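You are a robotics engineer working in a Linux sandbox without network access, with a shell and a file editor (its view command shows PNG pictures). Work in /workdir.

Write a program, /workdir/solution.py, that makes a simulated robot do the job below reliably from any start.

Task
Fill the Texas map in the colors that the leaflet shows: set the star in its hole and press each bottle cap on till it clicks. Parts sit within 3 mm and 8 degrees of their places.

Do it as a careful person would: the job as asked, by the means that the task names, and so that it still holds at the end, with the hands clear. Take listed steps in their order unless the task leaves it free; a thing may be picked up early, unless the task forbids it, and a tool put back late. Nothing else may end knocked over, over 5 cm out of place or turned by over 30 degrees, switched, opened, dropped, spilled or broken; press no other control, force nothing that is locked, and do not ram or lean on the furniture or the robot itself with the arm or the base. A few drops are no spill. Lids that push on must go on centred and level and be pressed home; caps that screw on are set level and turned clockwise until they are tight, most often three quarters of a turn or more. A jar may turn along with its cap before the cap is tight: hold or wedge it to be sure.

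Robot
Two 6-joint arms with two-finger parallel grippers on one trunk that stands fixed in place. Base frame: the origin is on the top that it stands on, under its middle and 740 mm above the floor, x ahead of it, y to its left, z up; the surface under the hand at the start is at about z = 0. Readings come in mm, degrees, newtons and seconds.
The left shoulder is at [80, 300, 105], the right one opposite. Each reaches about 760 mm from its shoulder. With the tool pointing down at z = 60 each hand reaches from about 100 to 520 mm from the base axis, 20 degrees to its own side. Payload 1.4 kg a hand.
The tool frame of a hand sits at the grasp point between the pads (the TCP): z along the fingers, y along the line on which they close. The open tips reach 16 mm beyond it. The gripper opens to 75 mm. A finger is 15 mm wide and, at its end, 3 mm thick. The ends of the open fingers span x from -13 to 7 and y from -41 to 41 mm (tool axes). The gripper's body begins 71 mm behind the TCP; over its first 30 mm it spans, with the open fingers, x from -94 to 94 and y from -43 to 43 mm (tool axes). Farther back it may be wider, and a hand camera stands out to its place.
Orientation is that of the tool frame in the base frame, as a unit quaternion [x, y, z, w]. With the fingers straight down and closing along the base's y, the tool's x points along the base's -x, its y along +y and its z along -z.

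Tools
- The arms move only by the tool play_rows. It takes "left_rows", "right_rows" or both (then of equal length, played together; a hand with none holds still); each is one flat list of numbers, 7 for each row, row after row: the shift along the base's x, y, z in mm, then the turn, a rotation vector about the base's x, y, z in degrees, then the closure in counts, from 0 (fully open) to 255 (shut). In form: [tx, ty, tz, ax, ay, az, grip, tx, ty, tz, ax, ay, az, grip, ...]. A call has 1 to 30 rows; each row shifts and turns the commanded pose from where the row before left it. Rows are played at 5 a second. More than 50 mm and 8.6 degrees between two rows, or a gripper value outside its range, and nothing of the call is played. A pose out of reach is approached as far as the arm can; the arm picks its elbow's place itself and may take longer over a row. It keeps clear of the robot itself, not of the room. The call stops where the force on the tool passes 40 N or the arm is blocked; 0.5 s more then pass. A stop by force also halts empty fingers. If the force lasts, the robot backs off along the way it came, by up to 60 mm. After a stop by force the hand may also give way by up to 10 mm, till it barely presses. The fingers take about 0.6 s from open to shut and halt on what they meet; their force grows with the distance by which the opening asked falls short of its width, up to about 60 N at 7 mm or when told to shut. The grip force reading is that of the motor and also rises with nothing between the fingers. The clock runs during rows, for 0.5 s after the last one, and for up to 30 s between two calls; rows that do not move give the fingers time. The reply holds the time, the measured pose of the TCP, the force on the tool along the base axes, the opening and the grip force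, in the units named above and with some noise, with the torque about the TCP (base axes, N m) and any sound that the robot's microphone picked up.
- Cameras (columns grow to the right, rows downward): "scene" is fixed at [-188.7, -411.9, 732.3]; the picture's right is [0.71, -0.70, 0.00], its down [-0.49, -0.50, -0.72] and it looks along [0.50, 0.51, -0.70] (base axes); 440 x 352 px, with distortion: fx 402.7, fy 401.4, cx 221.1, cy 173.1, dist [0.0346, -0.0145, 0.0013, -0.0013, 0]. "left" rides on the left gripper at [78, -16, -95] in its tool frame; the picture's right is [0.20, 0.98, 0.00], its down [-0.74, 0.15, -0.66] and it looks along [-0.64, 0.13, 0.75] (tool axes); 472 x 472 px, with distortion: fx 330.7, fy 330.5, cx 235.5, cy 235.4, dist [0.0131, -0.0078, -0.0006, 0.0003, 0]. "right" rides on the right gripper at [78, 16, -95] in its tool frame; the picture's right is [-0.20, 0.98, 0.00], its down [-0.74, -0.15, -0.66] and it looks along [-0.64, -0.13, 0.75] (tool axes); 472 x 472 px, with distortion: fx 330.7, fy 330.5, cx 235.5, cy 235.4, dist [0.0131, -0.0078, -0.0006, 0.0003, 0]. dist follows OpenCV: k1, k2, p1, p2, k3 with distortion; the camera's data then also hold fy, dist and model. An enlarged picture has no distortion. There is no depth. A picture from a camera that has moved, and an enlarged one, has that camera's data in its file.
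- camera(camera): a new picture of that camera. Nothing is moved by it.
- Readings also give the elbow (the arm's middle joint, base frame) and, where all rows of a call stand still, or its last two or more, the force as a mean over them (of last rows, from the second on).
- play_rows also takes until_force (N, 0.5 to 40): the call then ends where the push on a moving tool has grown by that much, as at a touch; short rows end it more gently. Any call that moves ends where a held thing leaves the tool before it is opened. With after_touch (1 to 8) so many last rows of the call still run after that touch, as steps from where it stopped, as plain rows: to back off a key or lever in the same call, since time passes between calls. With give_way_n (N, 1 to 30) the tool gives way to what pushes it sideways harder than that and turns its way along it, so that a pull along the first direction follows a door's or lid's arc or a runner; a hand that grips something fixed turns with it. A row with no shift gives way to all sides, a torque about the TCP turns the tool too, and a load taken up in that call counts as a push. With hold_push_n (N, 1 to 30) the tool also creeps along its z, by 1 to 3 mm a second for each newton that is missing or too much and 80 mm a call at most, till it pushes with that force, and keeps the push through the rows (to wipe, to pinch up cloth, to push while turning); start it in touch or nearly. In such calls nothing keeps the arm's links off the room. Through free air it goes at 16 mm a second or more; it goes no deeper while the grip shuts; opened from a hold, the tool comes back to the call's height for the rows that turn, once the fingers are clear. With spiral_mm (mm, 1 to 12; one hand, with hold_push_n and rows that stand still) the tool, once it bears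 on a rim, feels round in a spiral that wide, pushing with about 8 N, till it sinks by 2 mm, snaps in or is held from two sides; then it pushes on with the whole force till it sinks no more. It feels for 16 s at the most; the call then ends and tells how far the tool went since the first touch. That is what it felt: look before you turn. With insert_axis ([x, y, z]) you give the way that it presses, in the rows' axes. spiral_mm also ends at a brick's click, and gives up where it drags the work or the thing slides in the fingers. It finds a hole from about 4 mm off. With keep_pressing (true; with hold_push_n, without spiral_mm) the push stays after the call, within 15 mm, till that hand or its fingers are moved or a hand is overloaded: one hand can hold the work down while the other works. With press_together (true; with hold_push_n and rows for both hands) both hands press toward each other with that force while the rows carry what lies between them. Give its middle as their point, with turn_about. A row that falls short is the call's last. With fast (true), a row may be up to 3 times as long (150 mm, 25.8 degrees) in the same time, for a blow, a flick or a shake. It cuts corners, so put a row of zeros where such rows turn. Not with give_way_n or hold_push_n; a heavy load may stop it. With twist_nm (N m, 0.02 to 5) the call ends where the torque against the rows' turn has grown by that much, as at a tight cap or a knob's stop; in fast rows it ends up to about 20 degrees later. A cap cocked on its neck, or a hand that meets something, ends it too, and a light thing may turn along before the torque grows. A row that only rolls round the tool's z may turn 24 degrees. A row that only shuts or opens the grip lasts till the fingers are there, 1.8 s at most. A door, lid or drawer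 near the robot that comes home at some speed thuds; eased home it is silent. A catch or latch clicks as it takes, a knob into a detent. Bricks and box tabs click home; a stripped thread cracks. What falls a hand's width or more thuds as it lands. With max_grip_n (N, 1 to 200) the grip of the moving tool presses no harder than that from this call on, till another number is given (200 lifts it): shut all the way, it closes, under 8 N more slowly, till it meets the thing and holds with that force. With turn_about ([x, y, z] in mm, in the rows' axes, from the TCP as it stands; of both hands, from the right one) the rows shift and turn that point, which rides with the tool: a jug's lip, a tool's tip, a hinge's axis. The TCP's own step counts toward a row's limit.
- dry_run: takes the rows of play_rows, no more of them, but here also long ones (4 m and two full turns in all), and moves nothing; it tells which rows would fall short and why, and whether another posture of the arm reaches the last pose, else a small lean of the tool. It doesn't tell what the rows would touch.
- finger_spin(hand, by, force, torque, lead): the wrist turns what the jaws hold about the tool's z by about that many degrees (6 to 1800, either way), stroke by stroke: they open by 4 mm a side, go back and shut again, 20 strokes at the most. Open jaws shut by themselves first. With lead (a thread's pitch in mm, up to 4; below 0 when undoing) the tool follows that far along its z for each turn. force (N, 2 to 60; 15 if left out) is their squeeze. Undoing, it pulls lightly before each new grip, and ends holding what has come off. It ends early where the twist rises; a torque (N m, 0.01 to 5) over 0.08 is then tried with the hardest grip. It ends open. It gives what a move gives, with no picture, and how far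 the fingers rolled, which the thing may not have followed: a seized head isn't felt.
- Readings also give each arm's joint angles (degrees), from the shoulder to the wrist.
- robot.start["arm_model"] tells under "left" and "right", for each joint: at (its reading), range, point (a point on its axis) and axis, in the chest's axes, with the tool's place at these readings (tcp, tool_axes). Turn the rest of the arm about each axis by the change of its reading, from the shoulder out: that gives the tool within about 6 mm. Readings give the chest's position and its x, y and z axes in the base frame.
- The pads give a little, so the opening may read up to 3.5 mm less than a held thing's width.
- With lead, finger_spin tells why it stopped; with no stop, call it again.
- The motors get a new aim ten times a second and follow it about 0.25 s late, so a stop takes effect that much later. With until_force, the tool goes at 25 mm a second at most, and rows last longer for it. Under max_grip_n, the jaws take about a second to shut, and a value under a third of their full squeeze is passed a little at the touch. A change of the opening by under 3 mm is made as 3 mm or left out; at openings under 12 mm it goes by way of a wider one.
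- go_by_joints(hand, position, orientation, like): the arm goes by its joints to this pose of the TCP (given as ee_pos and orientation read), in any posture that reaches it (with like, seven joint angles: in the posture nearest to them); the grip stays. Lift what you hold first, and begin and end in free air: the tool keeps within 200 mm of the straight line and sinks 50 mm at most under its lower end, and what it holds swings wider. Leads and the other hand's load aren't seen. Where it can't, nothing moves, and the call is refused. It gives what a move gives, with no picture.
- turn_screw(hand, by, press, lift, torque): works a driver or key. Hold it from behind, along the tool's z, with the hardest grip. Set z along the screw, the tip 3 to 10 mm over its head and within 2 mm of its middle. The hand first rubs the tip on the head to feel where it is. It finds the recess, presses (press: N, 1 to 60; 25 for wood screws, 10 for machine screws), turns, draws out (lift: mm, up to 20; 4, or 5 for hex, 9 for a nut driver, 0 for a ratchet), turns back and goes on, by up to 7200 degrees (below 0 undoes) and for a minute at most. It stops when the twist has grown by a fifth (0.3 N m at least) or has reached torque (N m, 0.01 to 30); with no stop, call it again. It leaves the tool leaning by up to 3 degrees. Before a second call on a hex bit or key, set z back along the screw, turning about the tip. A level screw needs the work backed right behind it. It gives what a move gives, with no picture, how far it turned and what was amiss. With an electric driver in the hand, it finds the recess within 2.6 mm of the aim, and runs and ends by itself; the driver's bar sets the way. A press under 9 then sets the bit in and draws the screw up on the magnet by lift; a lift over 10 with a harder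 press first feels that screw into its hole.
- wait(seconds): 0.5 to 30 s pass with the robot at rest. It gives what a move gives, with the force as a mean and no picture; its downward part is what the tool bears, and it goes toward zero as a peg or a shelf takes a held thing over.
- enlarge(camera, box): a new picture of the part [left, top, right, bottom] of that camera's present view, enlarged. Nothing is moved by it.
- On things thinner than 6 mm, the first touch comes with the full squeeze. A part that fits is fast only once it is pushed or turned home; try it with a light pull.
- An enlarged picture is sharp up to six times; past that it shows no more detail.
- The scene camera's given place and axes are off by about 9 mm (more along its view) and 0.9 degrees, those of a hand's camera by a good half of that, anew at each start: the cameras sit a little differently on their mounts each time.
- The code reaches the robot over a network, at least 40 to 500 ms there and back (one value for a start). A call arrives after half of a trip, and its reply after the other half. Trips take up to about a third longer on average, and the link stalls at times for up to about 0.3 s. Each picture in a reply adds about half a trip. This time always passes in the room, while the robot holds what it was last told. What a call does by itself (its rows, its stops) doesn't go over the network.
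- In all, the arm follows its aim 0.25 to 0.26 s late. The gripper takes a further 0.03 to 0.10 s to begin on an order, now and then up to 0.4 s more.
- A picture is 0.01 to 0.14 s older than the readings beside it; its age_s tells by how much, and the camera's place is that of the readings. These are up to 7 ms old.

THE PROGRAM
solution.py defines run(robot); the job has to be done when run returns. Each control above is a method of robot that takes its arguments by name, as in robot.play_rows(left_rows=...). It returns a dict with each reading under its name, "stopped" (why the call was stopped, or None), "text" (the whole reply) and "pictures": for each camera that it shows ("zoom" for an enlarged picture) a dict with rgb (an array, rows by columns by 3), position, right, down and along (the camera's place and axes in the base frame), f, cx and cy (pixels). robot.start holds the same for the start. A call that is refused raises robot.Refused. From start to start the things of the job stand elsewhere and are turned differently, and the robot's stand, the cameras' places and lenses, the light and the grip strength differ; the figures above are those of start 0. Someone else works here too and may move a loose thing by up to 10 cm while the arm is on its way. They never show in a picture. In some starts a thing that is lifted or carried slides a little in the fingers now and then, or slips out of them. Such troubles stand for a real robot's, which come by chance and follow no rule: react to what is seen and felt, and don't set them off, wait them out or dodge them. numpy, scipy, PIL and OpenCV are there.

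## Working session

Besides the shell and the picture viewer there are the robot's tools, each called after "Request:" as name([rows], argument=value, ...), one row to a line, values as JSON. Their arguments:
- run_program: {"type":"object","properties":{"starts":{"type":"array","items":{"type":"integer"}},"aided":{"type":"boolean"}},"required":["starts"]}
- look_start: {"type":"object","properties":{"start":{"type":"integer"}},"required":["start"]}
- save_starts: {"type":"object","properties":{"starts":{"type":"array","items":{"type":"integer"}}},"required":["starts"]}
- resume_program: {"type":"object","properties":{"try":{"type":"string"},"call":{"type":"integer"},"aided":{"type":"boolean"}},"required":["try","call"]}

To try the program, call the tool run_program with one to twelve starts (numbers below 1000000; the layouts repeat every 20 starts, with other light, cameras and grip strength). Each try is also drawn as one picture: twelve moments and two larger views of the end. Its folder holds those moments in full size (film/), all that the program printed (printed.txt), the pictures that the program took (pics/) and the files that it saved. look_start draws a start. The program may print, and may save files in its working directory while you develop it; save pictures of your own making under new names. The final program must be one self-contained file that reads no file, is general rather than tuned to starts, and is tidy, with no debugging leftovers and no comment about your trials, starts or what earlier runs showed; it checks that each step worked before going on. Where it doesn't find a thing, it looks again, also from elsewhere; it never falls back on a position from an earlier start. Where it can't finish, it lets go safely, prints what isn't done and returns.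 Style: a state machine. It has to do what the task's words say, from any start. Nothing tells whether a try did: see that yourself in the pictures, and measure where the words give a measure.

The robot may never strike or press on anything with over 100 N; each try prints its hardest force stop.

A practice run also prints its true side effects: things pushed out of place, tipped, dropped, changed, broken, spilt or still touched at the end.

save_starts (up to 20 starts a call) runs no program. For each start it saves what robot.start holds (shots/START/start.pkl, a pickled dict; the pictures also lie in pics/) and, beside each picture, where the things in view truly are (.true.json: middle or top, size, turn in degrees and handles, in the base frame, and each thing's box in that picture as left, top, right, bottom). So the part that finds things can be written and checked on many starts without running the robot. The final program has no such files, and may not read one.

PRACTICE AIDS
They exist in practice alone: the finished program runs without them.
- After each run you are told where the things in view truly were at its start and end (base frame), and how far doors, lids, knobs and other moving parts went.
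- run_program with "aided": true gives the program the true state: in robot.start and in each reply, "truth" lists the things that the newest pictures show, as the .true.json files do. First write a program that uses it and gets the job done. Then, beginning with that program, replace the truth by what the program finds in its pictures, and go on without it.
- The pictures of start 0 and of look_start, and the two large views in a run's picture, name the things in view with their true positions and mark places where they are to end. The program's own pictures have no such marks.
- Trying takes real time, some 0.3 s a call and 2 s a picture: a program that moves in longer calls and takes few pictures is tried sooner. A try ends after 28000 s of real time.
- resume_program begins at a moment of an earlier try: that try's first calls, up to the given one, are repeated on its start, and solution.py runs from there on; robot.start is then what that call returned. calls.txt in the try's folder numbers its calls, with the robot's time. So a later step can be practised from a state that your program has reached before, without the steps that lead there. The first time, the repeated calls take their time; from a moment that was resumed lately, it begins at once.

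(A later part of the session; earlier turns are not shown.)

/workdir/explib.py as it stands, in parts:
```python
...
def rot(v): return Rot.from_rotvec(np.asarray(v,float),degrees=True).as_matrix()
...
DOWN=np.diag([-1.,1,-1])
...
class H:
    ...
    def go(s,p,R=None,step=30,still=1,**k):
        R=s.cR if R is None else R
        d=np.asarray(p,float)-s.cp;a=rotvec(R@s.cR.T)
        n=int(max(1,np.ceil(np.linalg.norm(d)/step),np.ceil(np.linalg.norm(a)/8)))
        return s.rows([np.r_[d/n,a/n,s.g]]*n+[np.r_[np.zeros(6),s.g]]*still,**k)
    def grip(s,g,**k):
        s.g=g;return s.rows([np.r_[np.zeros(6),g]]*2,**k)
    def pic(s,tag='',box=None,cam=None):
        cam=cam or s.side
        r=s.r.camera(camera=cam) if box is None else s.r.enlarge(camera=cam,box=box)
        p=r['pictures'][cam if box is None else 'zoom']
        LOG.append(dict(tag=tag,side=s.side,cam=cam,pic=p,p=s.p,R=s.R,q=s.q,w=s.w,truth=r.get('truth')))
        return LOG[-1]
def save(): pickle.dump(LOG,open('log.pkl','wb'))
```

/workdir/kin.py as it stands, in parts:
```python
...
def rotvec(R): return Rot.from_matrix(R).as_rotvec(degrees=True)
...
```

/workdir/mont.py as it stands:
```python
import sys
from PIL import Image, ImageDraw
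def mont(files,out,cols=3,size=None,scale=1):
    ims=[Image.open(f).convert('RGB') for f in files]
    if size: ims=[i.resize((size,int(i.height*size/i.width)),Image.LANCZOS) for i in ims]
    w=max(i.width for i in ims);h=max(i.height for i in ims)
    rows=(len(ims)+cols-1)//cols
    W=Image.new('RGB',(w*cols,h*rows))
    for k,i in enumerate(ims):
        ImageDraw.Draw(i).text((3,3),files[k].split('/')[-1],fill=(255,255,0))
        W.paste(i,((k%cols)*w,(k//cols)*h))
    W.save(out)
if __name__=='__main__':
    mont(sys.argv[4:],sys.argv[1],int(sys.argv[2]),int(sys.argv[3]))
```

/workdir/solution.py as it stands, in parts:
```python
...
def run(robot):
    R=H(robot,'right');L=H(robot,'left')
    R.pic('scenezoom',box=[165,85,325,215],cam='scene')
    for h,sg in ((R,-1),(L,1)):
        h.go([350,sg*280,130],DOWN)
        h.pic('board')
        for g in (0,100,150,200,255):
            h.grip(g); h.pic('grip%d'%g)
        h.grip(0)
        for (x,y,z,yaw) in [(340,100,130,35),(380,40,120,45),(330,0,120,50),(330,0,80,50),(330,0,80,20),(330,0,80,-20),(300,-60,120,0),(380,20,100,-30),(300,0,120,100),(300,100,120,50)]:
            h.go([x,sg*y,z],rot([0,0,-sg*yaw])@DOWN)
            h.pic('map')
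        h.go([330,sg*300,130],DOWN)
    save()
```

View /workdir/v/a.png

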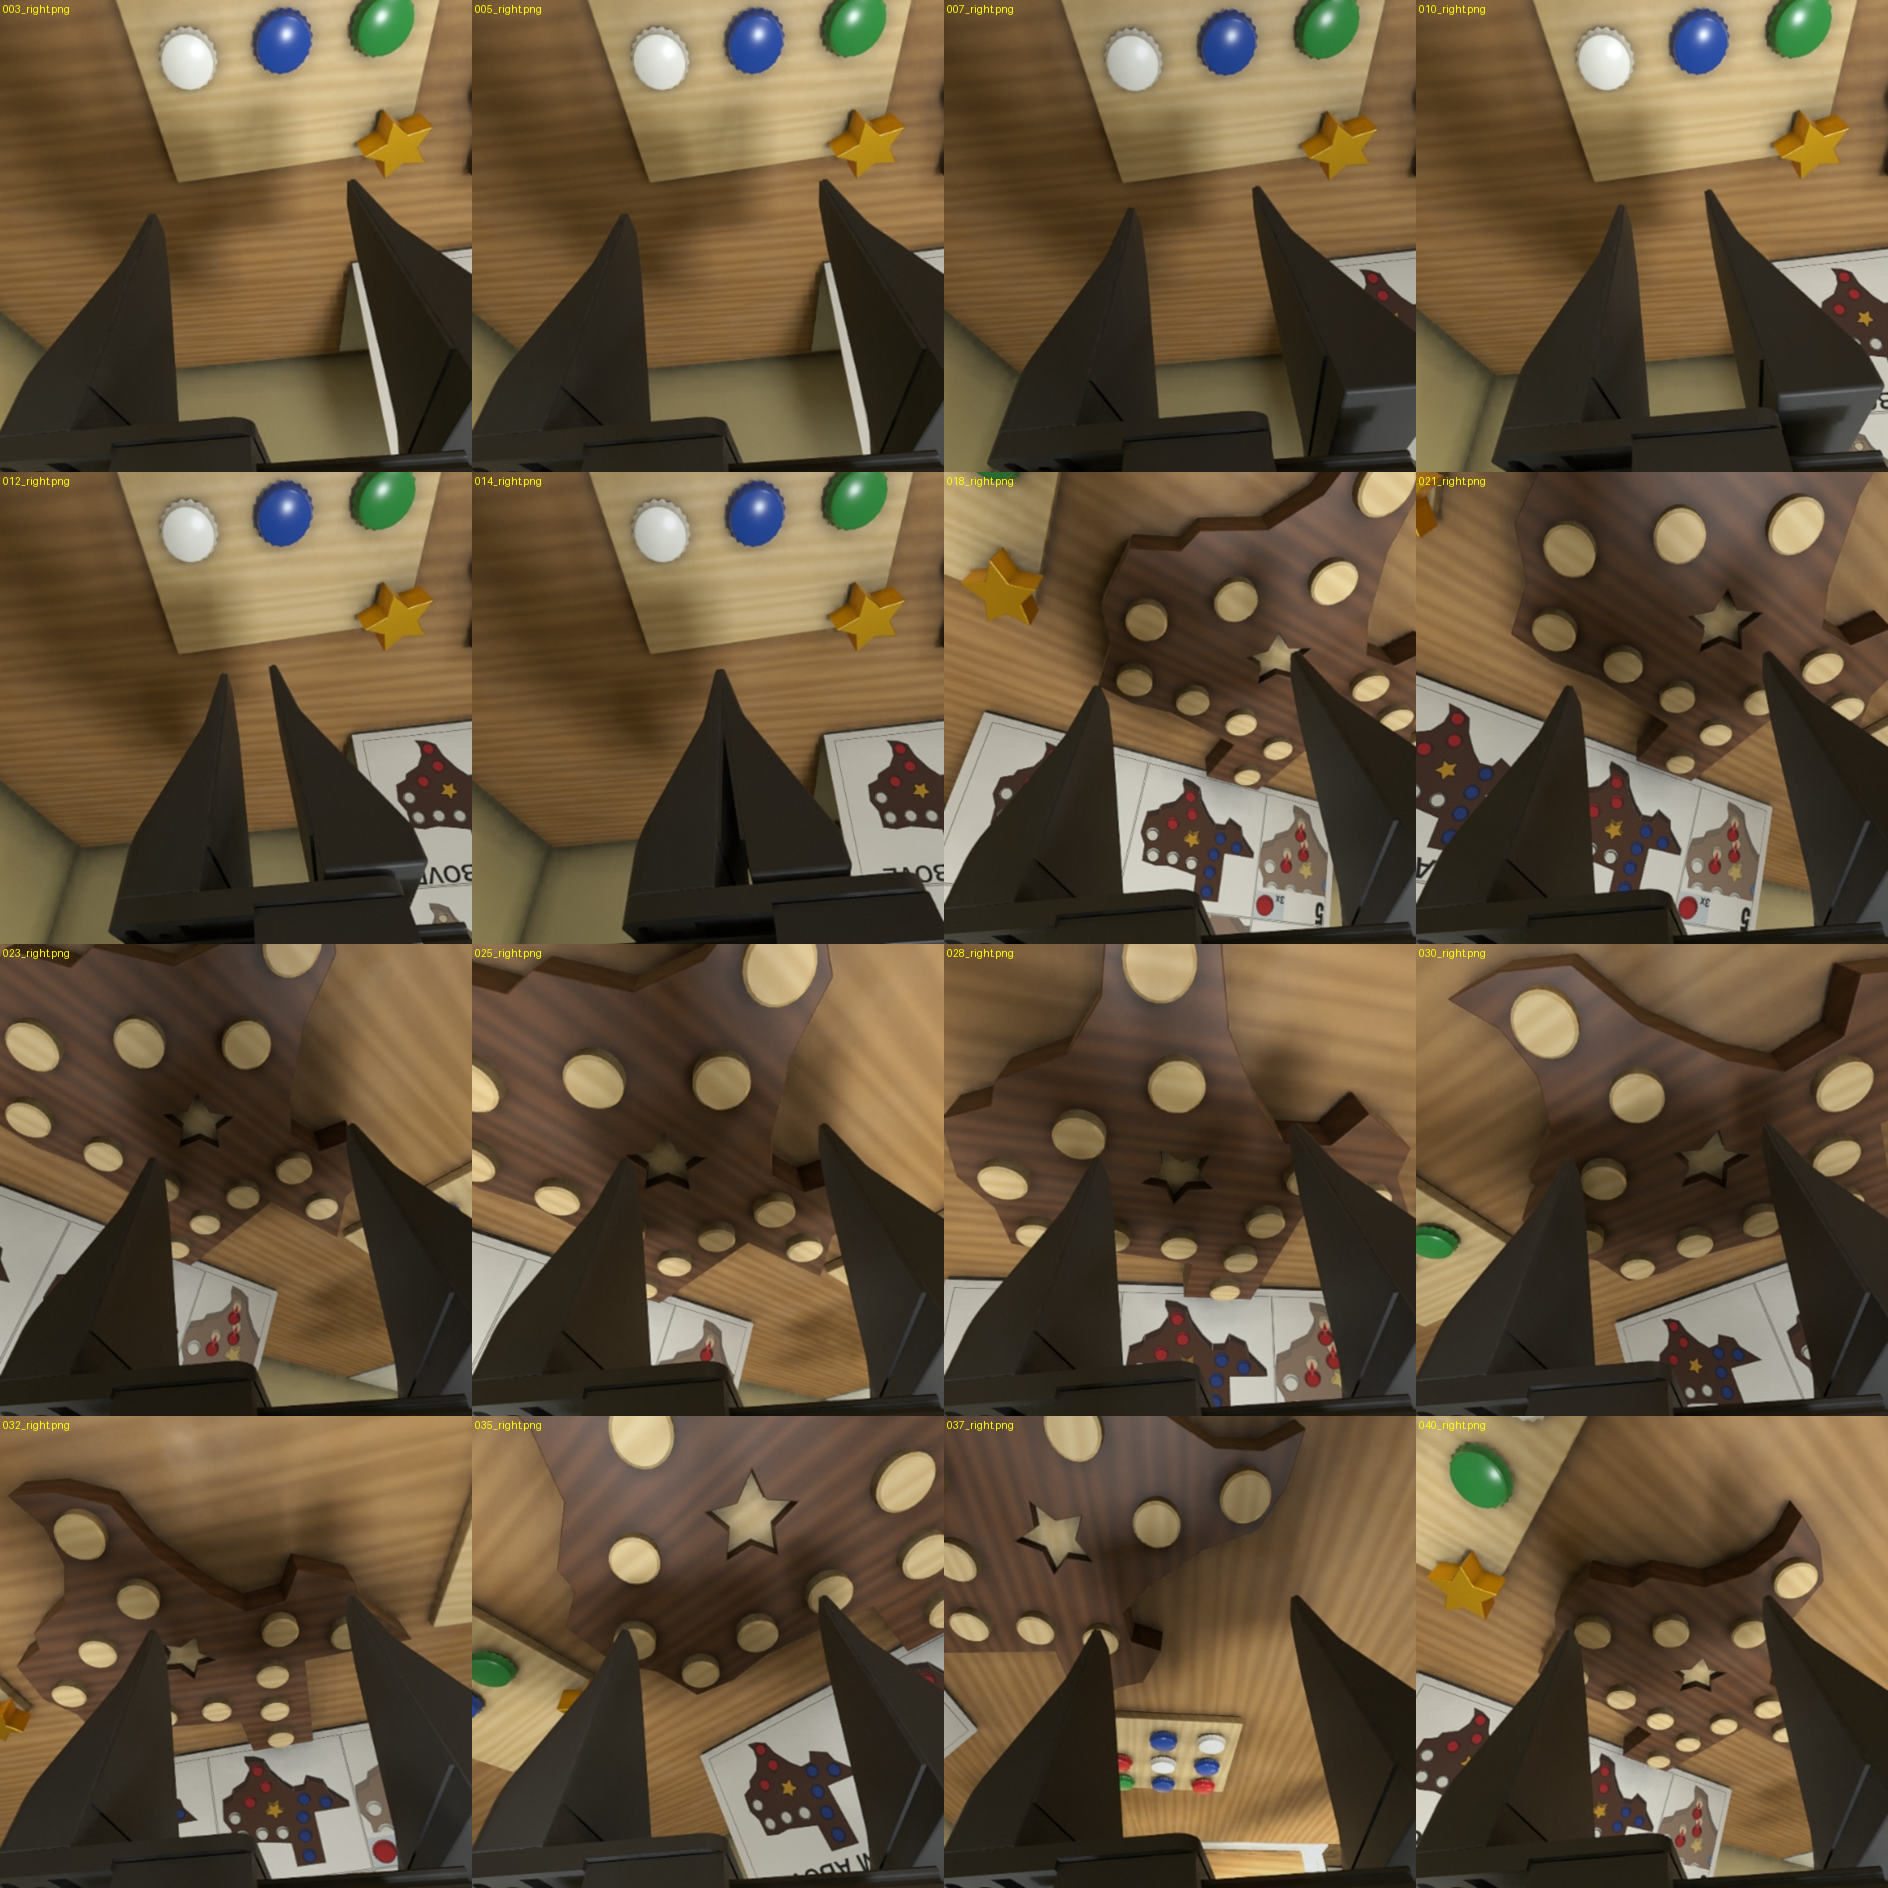

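```bash
cd /workdir; cat explib.py > solution.py; cat >> solution.py <<'EOF'
def proj(p,X):
    d=np.array(X)-p['position'];z=d@p['along']
    return np.array([p['cx']+p['f']*(d@p['right'])/z,p['cy']+p['f']*(d@p['down'])/z])
def run(robot):
    R=H(robot,'right');L=H(robot,'left');h=R
    def z(tag,u,v,s): h.pic(tag,box=[u-s,v-s,u+s,v+s])
    h.go([350,-280,130],DOWN)
    z('cap',283,45,45);z('star',395,143,45)
    z('tipL',153,225,40);z('tipR',352,195,40)
    h.grip(255); z('tip',248,215,40); h.grip(0)
    h.go([270,-260,70],DOWN)
    h.pic('low'); z('lowz',235,150,100)
    h.go([200,-260,70],DOWN)
    h.pic('low'); z('lowz',235,235,100)
    h.go([300,-100,110],rot([0,0,30])@DOWN)
    h.go([316,-22,82],rot([0,0,23])@DOWN)
    h.pic('map');z('peg',233,143,45);z('hole',233,230,45);z('peg',281,300,45)
    h.go([366,-41,102],rot([0,0,-33])@DOWN)
    h.pic('map');z('hole',280,105,60)
    h.go([380,-10,80],rot([0,0,30])@DOWN)
    h.pic('map');z('hole',240,100,90)
    save()
EOF
```

```text
(no output)
```

Request:
run_program(starts=[10], aided=true)

```text
start 10: the program ran to its end; ended at 23 s after 26 calls; force stops 0; side effects: none; picture: runs/005_start10/film.png
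truly, at the start (base frame, mm): texas map board middle [371.0, 18.0, 17.0], turned -91.0 degrees; lone star middle [392.0, -183.0, 22.0], turned -34.0 degrees; red crown cap middle [275.0, 335.0, 20.0], turned -95.0 degrees; blue crown cap middle [271.0, 284.0, 20.0], turned -95.0 degrees; white crown cap middle [266.0, 232.0, 20.0], turned -95.0 degrees; blue crown cap middle [327.0, 331.0, 20.0], turned -95.0 degrees; white crown cap middle [323.0, 279.0, 20.0], turned -95.0 degrees; blue crown cap middle [318.0, 227.0, 20.0], turned -95.0 degrees; red crown cap middle [374.0, 275.0, 20.0], turned -95.0 degrees; white crown cap middle [270.0, -201.0, 20.0], turned -90.0 degrees; blue crown cap middle [270.0, -253.0, 20.0], turned -90.0 degrees; red crown cap middle [270.0, -305.0, 20.0], turned -90.0 degrees; blue crown cap middle [322.0, -253.0, 20.0], turned -90.0 degrees; white crown cap middle [322.0, -305.0, 20.0], turned -90.0 degrees; green crown cap middle [379.0, 326.0, 20.0], turned -95.0 degrees; left peg board middle [323.0, 279.0, 10.0], turned -95.0 degrees
truly, at the end (base frame, mm): texas map board middle [371.0, 18.0, 17.0], turned -91.0 degrees; red crown cap middle [275.0, 335.0, 20.0], turned -95.0 degrees; blue crown cap middle [271.0, 284.0, 20.0], turned -95.0 degrees; white crown cap middle [266.0, 232.0, 20.0], turned -95.0 degrees; blue crown cap middle [327.0, 331.0, 20.0], turned -95.0 degrees; white crown cap middle [323.0, 279.0, 20.0], turned -95.0 degrees; blue crown cap middle [318.0, 227.0, 20.0], turned -95.0 degrees; red crown cap middle [374.0, 275.0, 20.0], turned -95.0 degrees; red crown cap middle [270.0, -305.0, 20.0], turned -90.0 degrees; white crown cap middle [322.0, -305.0, 20.0], turned -90.0 degrees; green crown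 cap middle [379.0, 326.0, 20.0], turned -95.0 degrees; left peg board middle [323.0, 279.0, 10.0], turned -95.0 degrees; cap map leaflet middle [627.0, 15.0, 133.0], turned -90.0 degrees; right peg board middle [322.0, -253.0, 10.0], turned -90.0 degrees
r t 1.3 p [ 351.2 -280.3  129.9] err [ 1.2 -0.3 -0.1] [ 0.23  0.34 -0.  ] F [ 3.4 -0.6  1.1] w 75.0 0.1  
r t 4.2 p [ 350.8 -280.4  129.9] err [ 0.8 -0.4 -0.1] [-0.11  0.    0.11] F [-2.7  0.6 -2. ] w 0.0 40.7  
r t 6.1 p [ 350.7 -280.1  130. ] err [ 0.7 -0.1  0. ] [-0.11 -0.11  0.11] F [ 0.3 -0.5 -0.5] w 75.0 0.1  
r t 7.8 p [ 269.6 -260.4   69.7] err [-0.4 -0.4 -0.3] [-0.   -0.    0.34] F [3.2 0.1 1.4] w 75.0 0.1  
r t 10.1 p [ 200.6 -259.9   69.9] err [ 0.6  0.1 -0.1] [ 0.11 -0.34  0.34] F [ 2.6 -0.4  0.4] w 75.0 0.1  
r t 13.1 p [ 300.4 -100.3  109.3] err [ 0.4 -0.3 -0.7] [ 0.17 -0.19  0.02] F [-3.2 -2.3 -1. ] w 75.0 0.2  
r t 14.6 p [315.5 -22.   82. ] err [-0.5  0.  -0. ] [ 0.05 -0.22  0.43] F [-2.4 -3.1 -0.5] w 75.0 0.0  
r t 18.5 p [365.8 -41.1 101.5] err [-0.2 -0.1 -0.5] [-0.22  0.07  0.26] F [3.  1.6 0.9] w 75.0 0.0  
r t 21.8 p [379.2 -10.5  79.3] err [-0.8 -0.5 -0.7] [-0.14  0.08  0.02] F [-3.2 -2.2 -1.1] w 75.0 0.1
```

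```bash
cd /workdir; P=runs/005_start10/pics; python3 mont.py v/a.png 4 472 $(ls $P/*.png | grep -v 000_ | grep -v -E 'right' )
```

```text
(no output)
```

View /workdir/v/a.png

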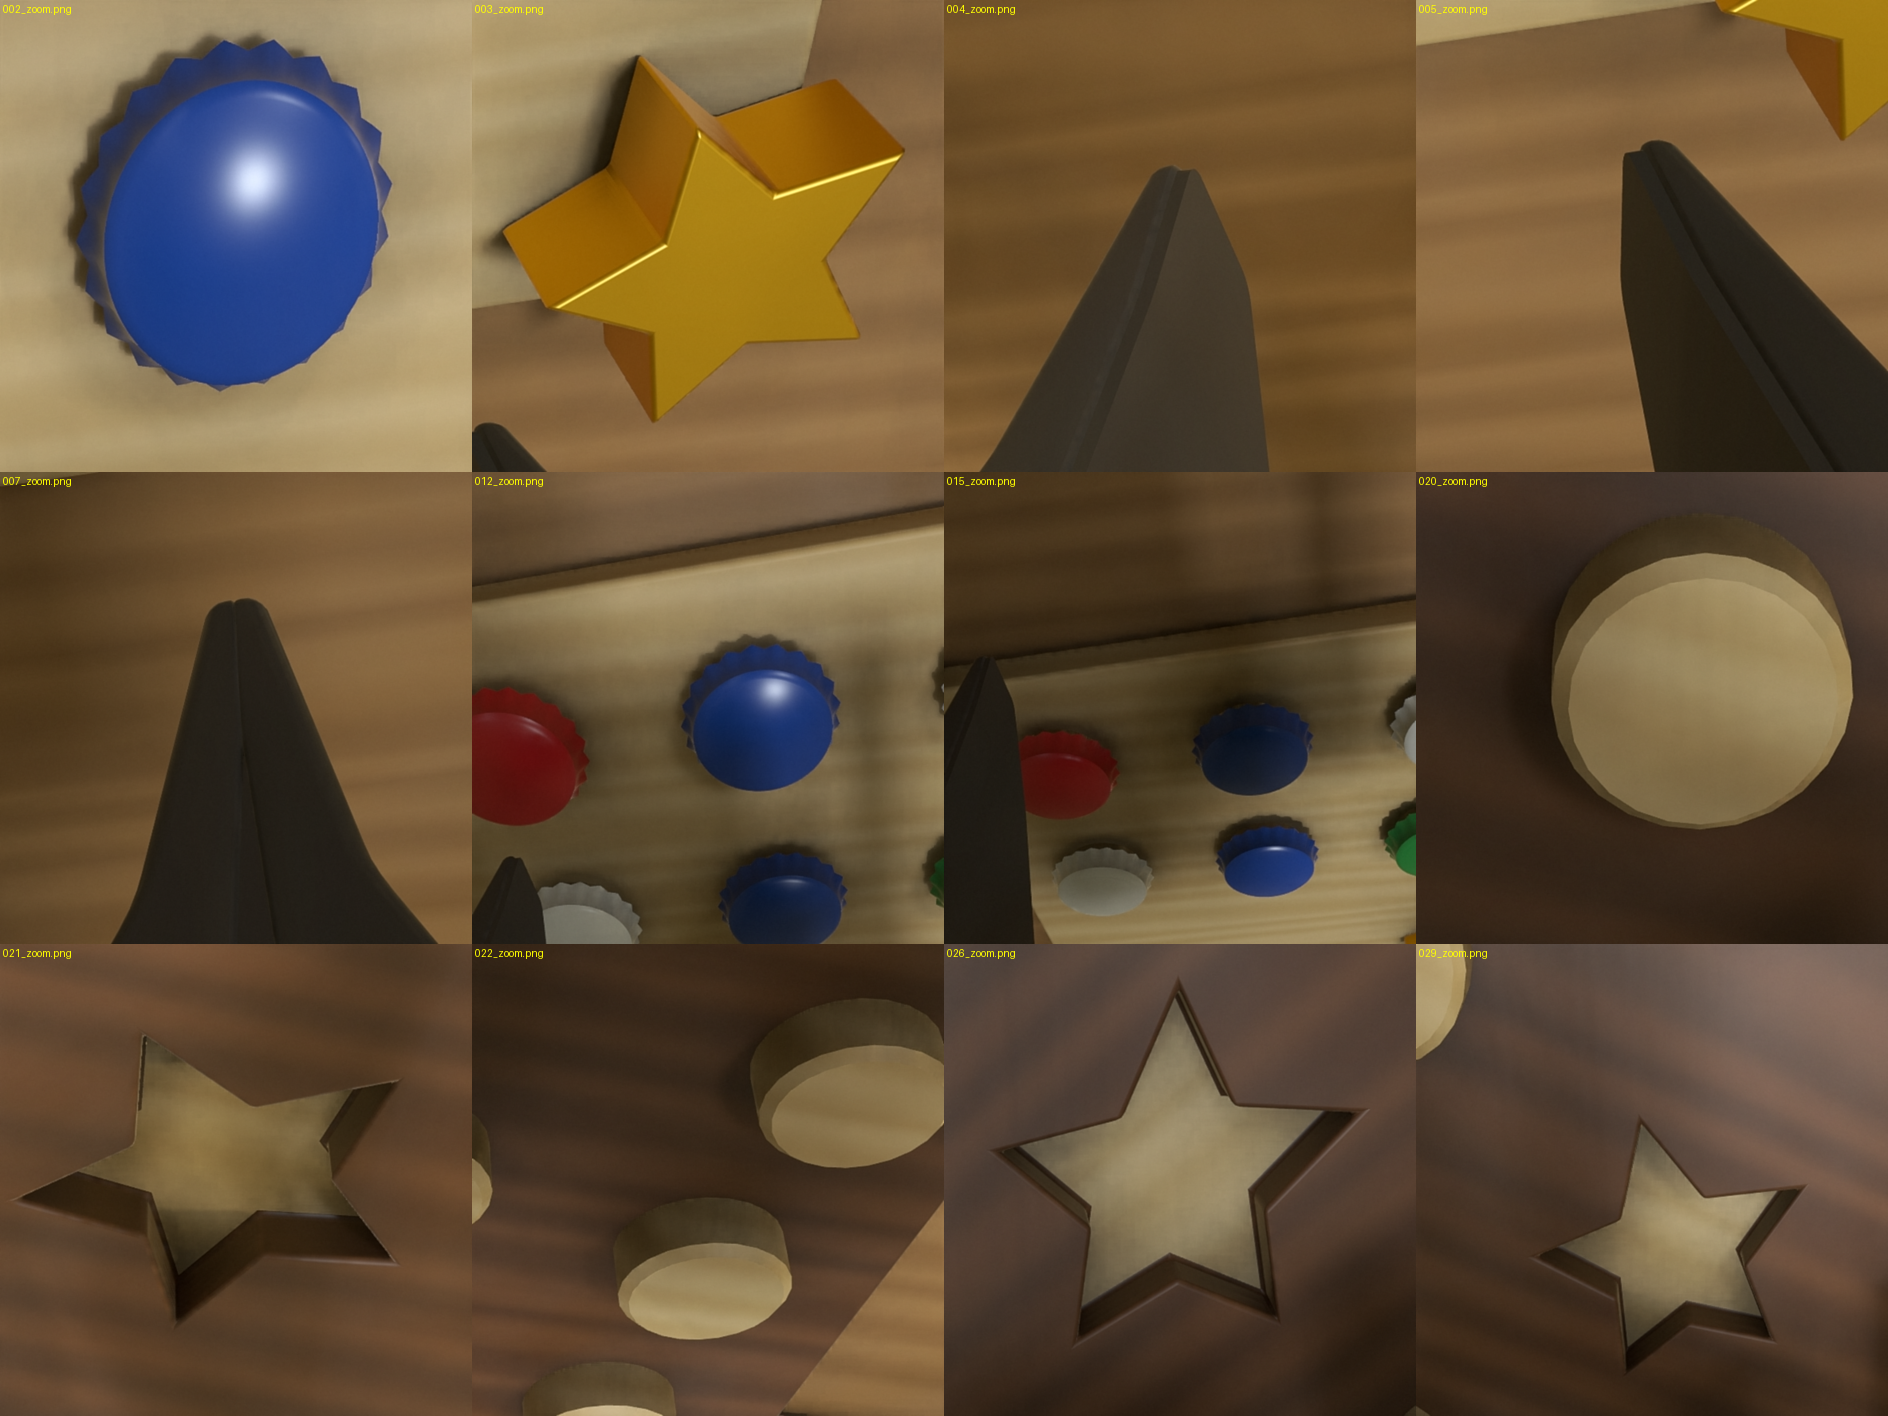

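```bash
cd /workdir; cat > t1.py <<'EOF'
import pickle,numpy as np,cv2
from kin import *
np.set_printoptions(precision=1,suppress=True,linewidth=200)
L=pickle.load(open('runs/004_start10/log.pkl','rb'))
p=L[0]['pic']
def rect(p,z,x0,y0,n,s):
    g=(np.arange(n)-n/2)*s
    X,Y=np.meshgrid(g,-g)
    P=np.stack([X,Y,np.full_like(X,z)],-1)@rot([0,0,-91]).T+[x0,y0,0]
    d=P-p['position'];w=d@p['along']
    return cv2.remap(p['rgb'],(p['cx']+p['f']*(d@p['right'])/w).astype('f4'),(p['cy']+p['f']*(d@p['down'])/w).astype('f4'),cv2.INTER_CUBIC)
im=rect(p,27,371,18,1400,.25)
for k in range(-150,151,50):
    cv2.line(im,(700+k*4,0),(700+k*4,1400),(0,255,0),1);cv2.line(im,(0,700+k*4),(1400,700+k*4),(0,255,0),1)
cv2.imwrite('v/a.png',im[...,::-1])
im=rect(p,34,371,18,1400,.25)
m=(im[...,1]>140).astype('u1')
n,l,st,c=cv2.connectedComponentsWithStats(m)
for i in range(1,n):
    if 5000<st[i,4]<12000: print((c[i]-700)*[.25,-.25],np.sqrt(st[i,4]/np.pi)/4)
EOF
python3 t1.py
```

```text
[-30.  126.4] 12.371231634350067
[-29.7  78.2] 12.431389694729644
[20.2 63.7] 12.474523862981732
[116.1  59.7] 12.393724801348686
[68.1 59.4] 12.390513991760775
[-33.2  31.9] 12.396934779336037
[-168.4    4.1] 10.764051215546116
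[127.4  10.6] 12.381679972171312
[-92.    2.9] 12.432189835669211
[29.6 -4.5] 12.392119500545196
[-43.9 -12.6] 12.426587767159232
[ 85.1 -25.7] 12.435389884585959
[ 41.  -60.2] 12.436189768154446
[  54.1 -106.4] 12.434589949563126
```

View /workdir/v/a.png

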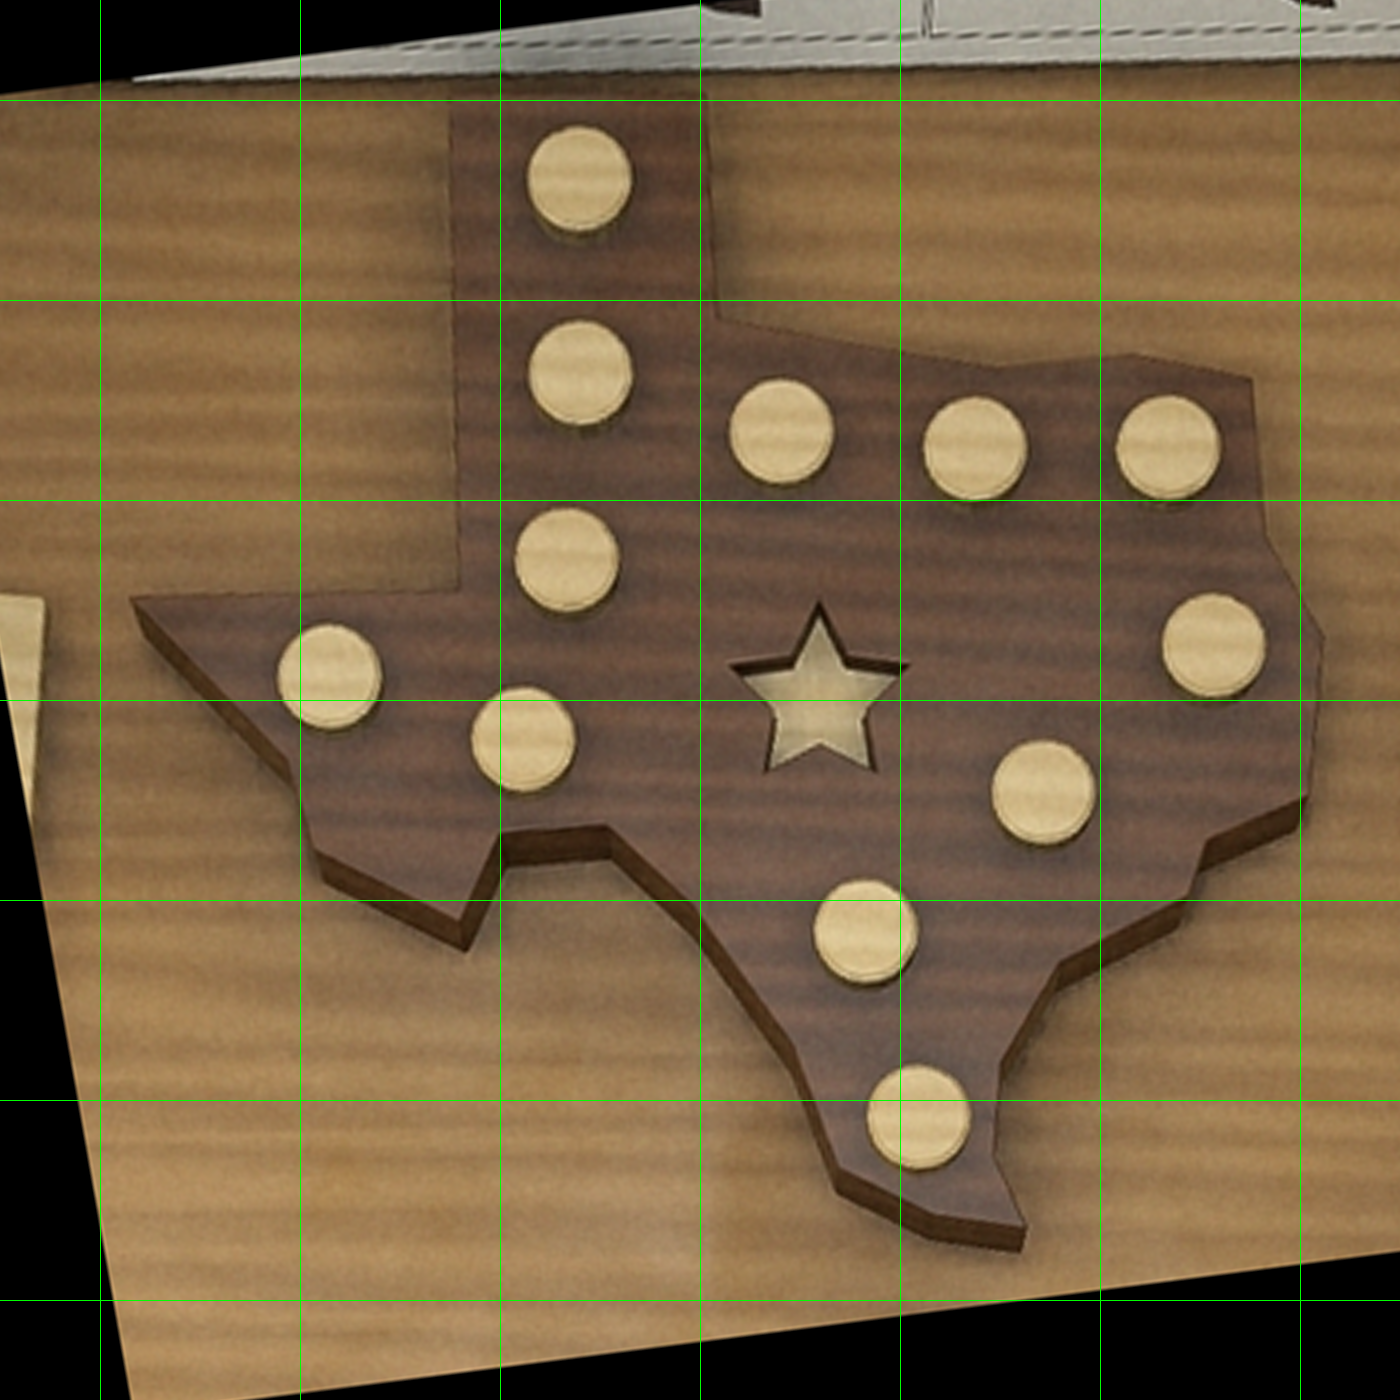

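```bash
cd /workdir; cat > vis0.py <<'EOF'
import numpy as np, cv2
from kin import rot, rotvec, DOWN
def ortho(M):
    u,_,v=np.linalg.svd(M);return u@v
class View:
    def __init__(s,pic):
        s.rgb=pic['rgb'];s.img=cv2.GaussianBlur(pic['rgb'].astype('f4'),(0,0),.7)
        s.R=ortho(np.column_stack([pic['right'],pic['down'],pic['along']]));s.C=np.array(pic['position'],float)
        s.f=np.array([pic['f'],pic.get('fy',pic['f'])]);s.c=np.array([pic['cx'],pic['cy']])
        s.dist=np.array(pic.get('dist',np.zeros(5)),float)
        s.size=np.array(s.rgb.shape[1::-1])
    def px(s,P):
        z=np.maximum(P[...,2],1);x=np.clip(P[...,0]/z,-1.3,1.3);y=np.clip(P[...,1]/z,-1.3,1.3);r=x*x+y*y
        k1,k2,p1,p2,k3=s.dist;k=1+r*(k1+r*(k2+r*k3))
        return np.stack([x*k+2*p1*x*y+p2*(r+2*x*x),y*k+p1*(r+2*y*y)+2*p2*x*y],-1)*s.f+s.c
    def at(s,uv,img=None):
        return cv2.remap(s.img if img is None else img,uv[...,0].astype('f4'),uv[...,1].astype('f4'),cv2.INTER_CUBIC,borderMode=cv2.BORDER_REPLICATE)
    def inside(s,uv,m=2): return ((uv>m)&(uv<s.size-1-m)).all(-1)
    def normals(s,P,T):
        uv=s.px(P);d=s.px(P+.2*T)-uv;d/=np.linalg.norm(d,axis=-1,keepdims=True)+1e-9
        return uv,np.stack([-d[...,1],d[...,0]],-1)
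    def edges(s,uv,n,w,reach,thr=.05):
        k=np.arange(-reach-1,reach+1.01,.5)
        pr=s.at(uv[:,None]+k[None,:,None]*n[:,None])
        v=(pr*w[:,None]).sum(-1);g=v[:,:-2]-v[:,2:];k=k[1:-1]
        rel=g/(pr[:,1:-1].mean(-1)+15)
        peak=(g[:,1:-1]>=g[:,:-2])&(g[:,1:-1]>g[:,2:])
        sc=peak*rel[:,1:-1]*np.exp(-.5*(k[1:-1]/reach)**2)
        j=sc.argmax(1)+1;i=np.arange(len(j))
        a,b,c=g[i,j-1],g[i,j],g[i,j+1]
        off=k[j]+.25*np.clip((a-c)/np.minimum(a-2*b+c,-1e-6),-2,2)
        return off,(sc.max(1)>thr)&s.inside(uv)&s.inside(uv+off[:,None]*n)
PEGS=np.array([[-30,126.4],[-29.7,78.2],[-33.2,31.9],[-43.9,-12.6],[-92,2.9],[20.2,63.7],[68.1,59.4],[116.1,59.7],[127.4,10.6],[85.1,-25.7],[41,-60.2],[54.1,-106.4]])+[-7,-6.5]
OUT=(np.array([(132,598),(459,590),(450,96),(706,93),(717,318),(860,345),(1000,368),(1132,353),(1252,379),(1266,538),(1324,638),(1306,796),(1206,840),(1186,896),(1058,962),(1002,1060),(994,1156),(1026,1226),(932,1213),(840,1166),(795,1045),(700,914),(608,824),(500,833),(461,920),(316,848),(288,760)])[::-1]-700)*[.25,-.25]+[-7,-9]
EOF
cat > t2.py <<'EOF'
import pickle,numpy as np,cv2
from vis0 import *
from scipy.optimize import least_squares
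np.set_printoptions(precision=2,suppress=True,linewidth=200)
L=pickle.load(open('runs/004_start10/log.pkl','rb'))+pickle.load(open('runs/005_start10/log.pkl','rb'))
L=[l for l in L if l['tag'] in('map','scenezoom')]
Rm=rot([0,0,-91]);tm=np.array([371,18,0.])
th=np.linspace(0,2*np.pi,24,endpoint=False);cs=np.stack([np.cos(th),np.sin(th),0*th],1);tn=np.stack([-np.sin(th),np.cos(th),0*th],1)
def pegpts(pegs,r,z): return (np.c_[pegs,np.full(len(pegs),z)][:,None]+r*cs).reshape(-1,3)
T=np.tile(tn,(12,1));W=np.tile([.2,.6,.2],(len(T),1))
res=[];ims=[]
for l in L:
    v=View(l['pic']);R=v.R.T@Rm;t=v.R.T@(tm-v.C)
    X=pegpts(PEGS,12.6,33.5)
    # coarse
    lum=np.log(v.img[...,1]+10);Xi=pegpts(PEGS,9,33.5);Xo=pegpts(PEGS,17,33.5)
    best=[]
    for dx in range(-30,31,2):
      for dy in range(-30,31,2):
        for a in (-6,-3,0,3,6):
          R2=R@rot([0,0,a]);t2=t+R@[dx,dy,0]
          ui=v.px(Xi@R2.T+t2);uo=v.px(Xo@R2.T+t2)
          sc=(np.clip(v.at(ui[None],lum)-v.at(uo[None],lum),-.5,.5)[0]*v.inside(ui)*v.inside(uo)).sum()
          best.append((sc,dx,dy,a))
    sc,dx,dy,a=max(best);t=t+R@[dx,dy,0];R=R@rot([0,0,a])
    for reach in (12,10,8,6,4,3,2,2):
        uv,n=v.normals(X@R.T+t,T@R.T);off,ok=v.edges(uv,n,W,reach,.06);tg=uv+off[:,None]*n
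        f=lambda x:((v.px(X[ok]@(R@rot(x[:3])).T+t+x[3:])-tg[ok])*n[ok]).sum(1)
        s=least_squares(f,np.zeros(6),loss='cauchy',f_scale=reach/5);R=R@rot(s.x[:3]);t=t+s.x[3:]
    Rc=Rm@R.T;C=tm-Rc@t
    print(l['side'],l['q'][[0,1,3,4,5,6]],ok.sum(),'%.2f'%np.median(abs(s.fun)),'dC',C-v.C,'dR',rotvec(Rc@v.R.T))
    im=cv2.resize(v.rgb,(472,472)).copy()
    for u in v.px(X@R.T+t)*472/v.size: cv2.circle(im,tuple(np.round(u).astype(int)),1,(0,255,0),-1)
    ims.append(im);res.append((l,R,t))
pickle.dump(res,open('t2.pkl','wb'))
ims+= [ims[0]*0]*(-len(ims)%6)
cv2.imwrite('v/a.png',cv2.resize(np.vstack([np.hstack(ims[i:i+6]) for i in range(0,len(ims),6)])[...,::-1],None,fx=.6,fy=.6,interpolation=cv2.INTER_AREA))
EOF
python3 t2.py
```

```text
right [ 0.2 24.9 72.6 82.7 89.8  0.4] 288 0.10 dC [-4.85  7.31  0.25] dR [-0.01  0.09 -0.  ]
right [35.3 26.3 70.8 82.6 89.9  0.5] 246 0.31 dC [-0.35 -2.91 -8.1 ] dR [ 2.12 -3.06  2.82]
right [38.4 38.6 53.4 87.8 90.2 -3.2] 246 0.33 dC [ 1.21 -2.26 -8.41] dR [ 2.19 -2.78  2.71]
right [47.5 35.6 58.5 85.8 90.1  0.7] 256 0.28 dC [ 0.09  0.39 -9.96] dR [ 2.52 -2.46  2.9 ]
right [47.5 34.6 69.3 76.  90.   0.7] 218 0.33 dC [ 0.4  -0.24 -9.18] dR [ 2.5  -2.38  2.91]
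right [44.6 33.1 71.5 75.1 90.3 27.7] 214 0.32 dC [-5.36 -3.8  -9.29] dR [ 2.77 -2.83  3.04]
right [41.7 28.3 78.8 73.1 90.4 64.6] 202 0.35 dC [-13.48  -3.89  -4.9 ] dR [ 2.74 -3.23  3.02]
right [51.5 38.1 54.4 87.2 90.3 55.1] 234 0.27 dC [-11.13  -3.95  -6.97] dR [ 3.23 -2.65  3.03]
right [34.6 33.5 66.7 80.2 90.3 67.6] 171 0.29 dC [-13.15  -4.91  -3.95] dR [ 2.56 -3.57  2.87]
right [ 55.6  27.2  71.4  81.4  90.  -40.8] 143 0.29 dC [ 2.13 10.44 -6.6 ] dR [ 2.28 -2.06  2.67]
right [39.6 13.2 90.5 76.3 90.2 -7.3] 250 0.30 dC [ 0.98 -1.19 -7.72] dR [ 2.24 -2.81  2.83]
left [35.4 26.2 70.9 82.7 90.1  0.6] 200 0.22 dC [ 5.82 -1.67  3.21] dR [ 2.38 -0.88 -2.17]
left [38.2 38.3 53.7 87.5 89.8 -3.4] 226 0.21 dC [ 6.45 -1.55  3.35] dR [ 2.43 -1.04 -1.96]
left [47.2 35.5 58.6 85.9 89.9  0.3] 259 0.22 dC [ 6.   -2.01  2.07] dR [ 2.45 -1.32 -2.27]
left [47.2 34.6 69.  76.4 89.9  0.4] 212 0.27 dC [ 5.9  -2.05  1.81] dR [ 2.49 -1.28 -2.33]
left [44.4 33.4 70.9 75.9 90.2 27.7] 226 0.25 dC [ 5.99  0.47 -0.79] dR [ 2.49 -1.26 -2.33]
left [41.5 28.2 79.1 73.1 90.2 64.6] 181 0.29 dC [ 4.09  2.67 -3.49] dR [ 2.64 -1.08 -2.35]
left [51.5 38.3 53.9 87.6 90.2 54.9] 232 0.21 dC [ 4.86  2.18 -3.39] dR [ 2.46 -1.6  -2.31]
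left [34.5 32.8 67.4 79.7 90.3 67.7] 141 0.30 dC [ 5.1  4.1 -2. ] dR [ 2.43 -0.52 -2.12]
left [ 55.7  27.3  71.3  81.6  90.  -40.8] 189 0.23 dC [ 4.6  -3.26  4.98] dR [ 2.27 -1.52 -2.02]
left [39.4 13.4 90.3 76.5 90.  -7.6] 216 0.19 dC [ 5.84 -1.95  3.97] dR [ 2.5  -1.06 -2.01]
right [45.  33.3 71.1 75.3 90.1 21.6] 215 0.33 dC [-2.75 -4.28 -8.97] dR [ 2.75 -2.73  2.76]
right [34.5 33.2 66.9 80.  90.1 67.2] 173 0.29 dC [-14.26  -4.1   -4.17] dR [ 2.54 -3.59  3.05]
right [41.1 51.9 40.  88.2 90.1 11.1] 196 0.37 dC [-1.28 -4.64 -9.13] dR [ 2.48 -2.72  2.74]
```

```bash
cd /workdir; cat > t3.py <<'EOF'
import pickle,numpy as np,cv2
from vis0 import *
np.set_printoptions(precision=2,suppress=True,linewidth=200)
L=pickle.load(open('runs/005_start10/log.pkl','rb'))
d={l['tag']:l for l in L}
def ray(l,uv):
    v=View(l['pic']);return l['R'].T@v.R@np.r_[(np.array(uv)-v.c)/v.f,1],l['R'].T@(v.C-l['p']),l['R'].T@v.R
for a,b in (((252,170),(208,153)),((304,285),(205,290))):
    r1,C,Rc=ray(d['tipL'],a);r2,_,_=ray(d['tipR'],b)
    s,res,_,_=np.linalg.lstsq(np.c_[-r1,r2],[0,75,0],rcond=None)
    print(C,C+s[0]*r1,C+s[1]*r2,res)
print(Rc.round(4))
for s in range(20):
    st=pickle.load(open(f'shots/{s}/start.pkl','rb'))
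    from scipy.spatial.transform import Rotation as Rot
    for side in('left','right'):
        R=Rot.from_quat(st[side+'_orientation']).as_matrix();v=View(st['pictures'][side])
        if s<3:print(side,R.T@(v.C-st[side+'_ee_pos']),(R.T@v.R).T.round(3).ravel(),v.f,v.c,v.dist)
L=pickle.load(open('runs/004_start10/log.pkl','rb'))
ims=[cv2.resize(np.clip((l['pic']['rgb']/255.)**.5*300,0,255).astype('u1'),None,fx=2,fy=2,interpolation=cv2.INTER_CUBIC)[300:] for l in L if l['tag'] in('grip0','grip150')]
cv2.imwrite('v/a.png',np.vstack([np.hstack(ims[:2]),np.hstack(ims[2:])])[...,::-1])
EOF
python3 t3.py
```

```text
[ 77.57  17.58 -94.27] [  4.93 -30.32  11.51] [ 4.91 44.68 11.5 ] [0.]
[ 77.57  17.58 -94.27] [ -5.63 -30.4   11.53] [-5.8  44.59 11.4 ] [0.04]
[[-0.2  -0.74 -0.64]
 [ 0.98 -0.15 -0.13]
 [ 0.   -0.66  0.75]]
left [ 78.63 -16.22 -94.64] [ 0.2   0.98 -0.   -0.74  0.15 -0.66 -0.65  0.13  0.75] [330.7 330.5] [235.5 235.4] [ 0.01 -0.01 -0.    0.    0.  ]
right [ 77.37  15.42 -94.4 ] [-0.2   0.98  0.   -0.74 -0.15 -0.66 -0.64 -0.13  0.75] [330.7 330.5] [235.5 235.4] [ 0.01 -0.01 -0.    0.    0.  ]
left [ 78.13 -15.72 -94.74] [ 0.2   0.98  0.   -0.74  0.15 -0.66 -0.64  0.13  0.75] [330.7 330.5] [235.5 235.4] [ 0.01 -0.01 -0.    0.    0.  ]
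right [ 78.36  15.22 -94.61] [-0.2   0.98  0.   -0.74 -0.15 -0.66 -0.64 -0.13  0.75] [330.7 330.5] [235.5 235.4] [ 0.01 -0.01 -0.    0.    0.  ]
left [ 77.58 -17.03 -94.29] [ 0.2   0.98 -0.   -0.74  0.15 -0.66 -0.64  0.13  0.75] [330.7 330.5] [235.5 235.4] [ 0.01 -0.01 -0.    0.    0.  ]
right [ 77.19  17.57 -94.14] [-0.2   0.98 -0.   -0.74 -0.15 -0.66 -0.64 -0.13  0.75] [330.7 330.5] [235.5 235.4] [ 0.01 -0.01 -0.    0.    0.  ]
```

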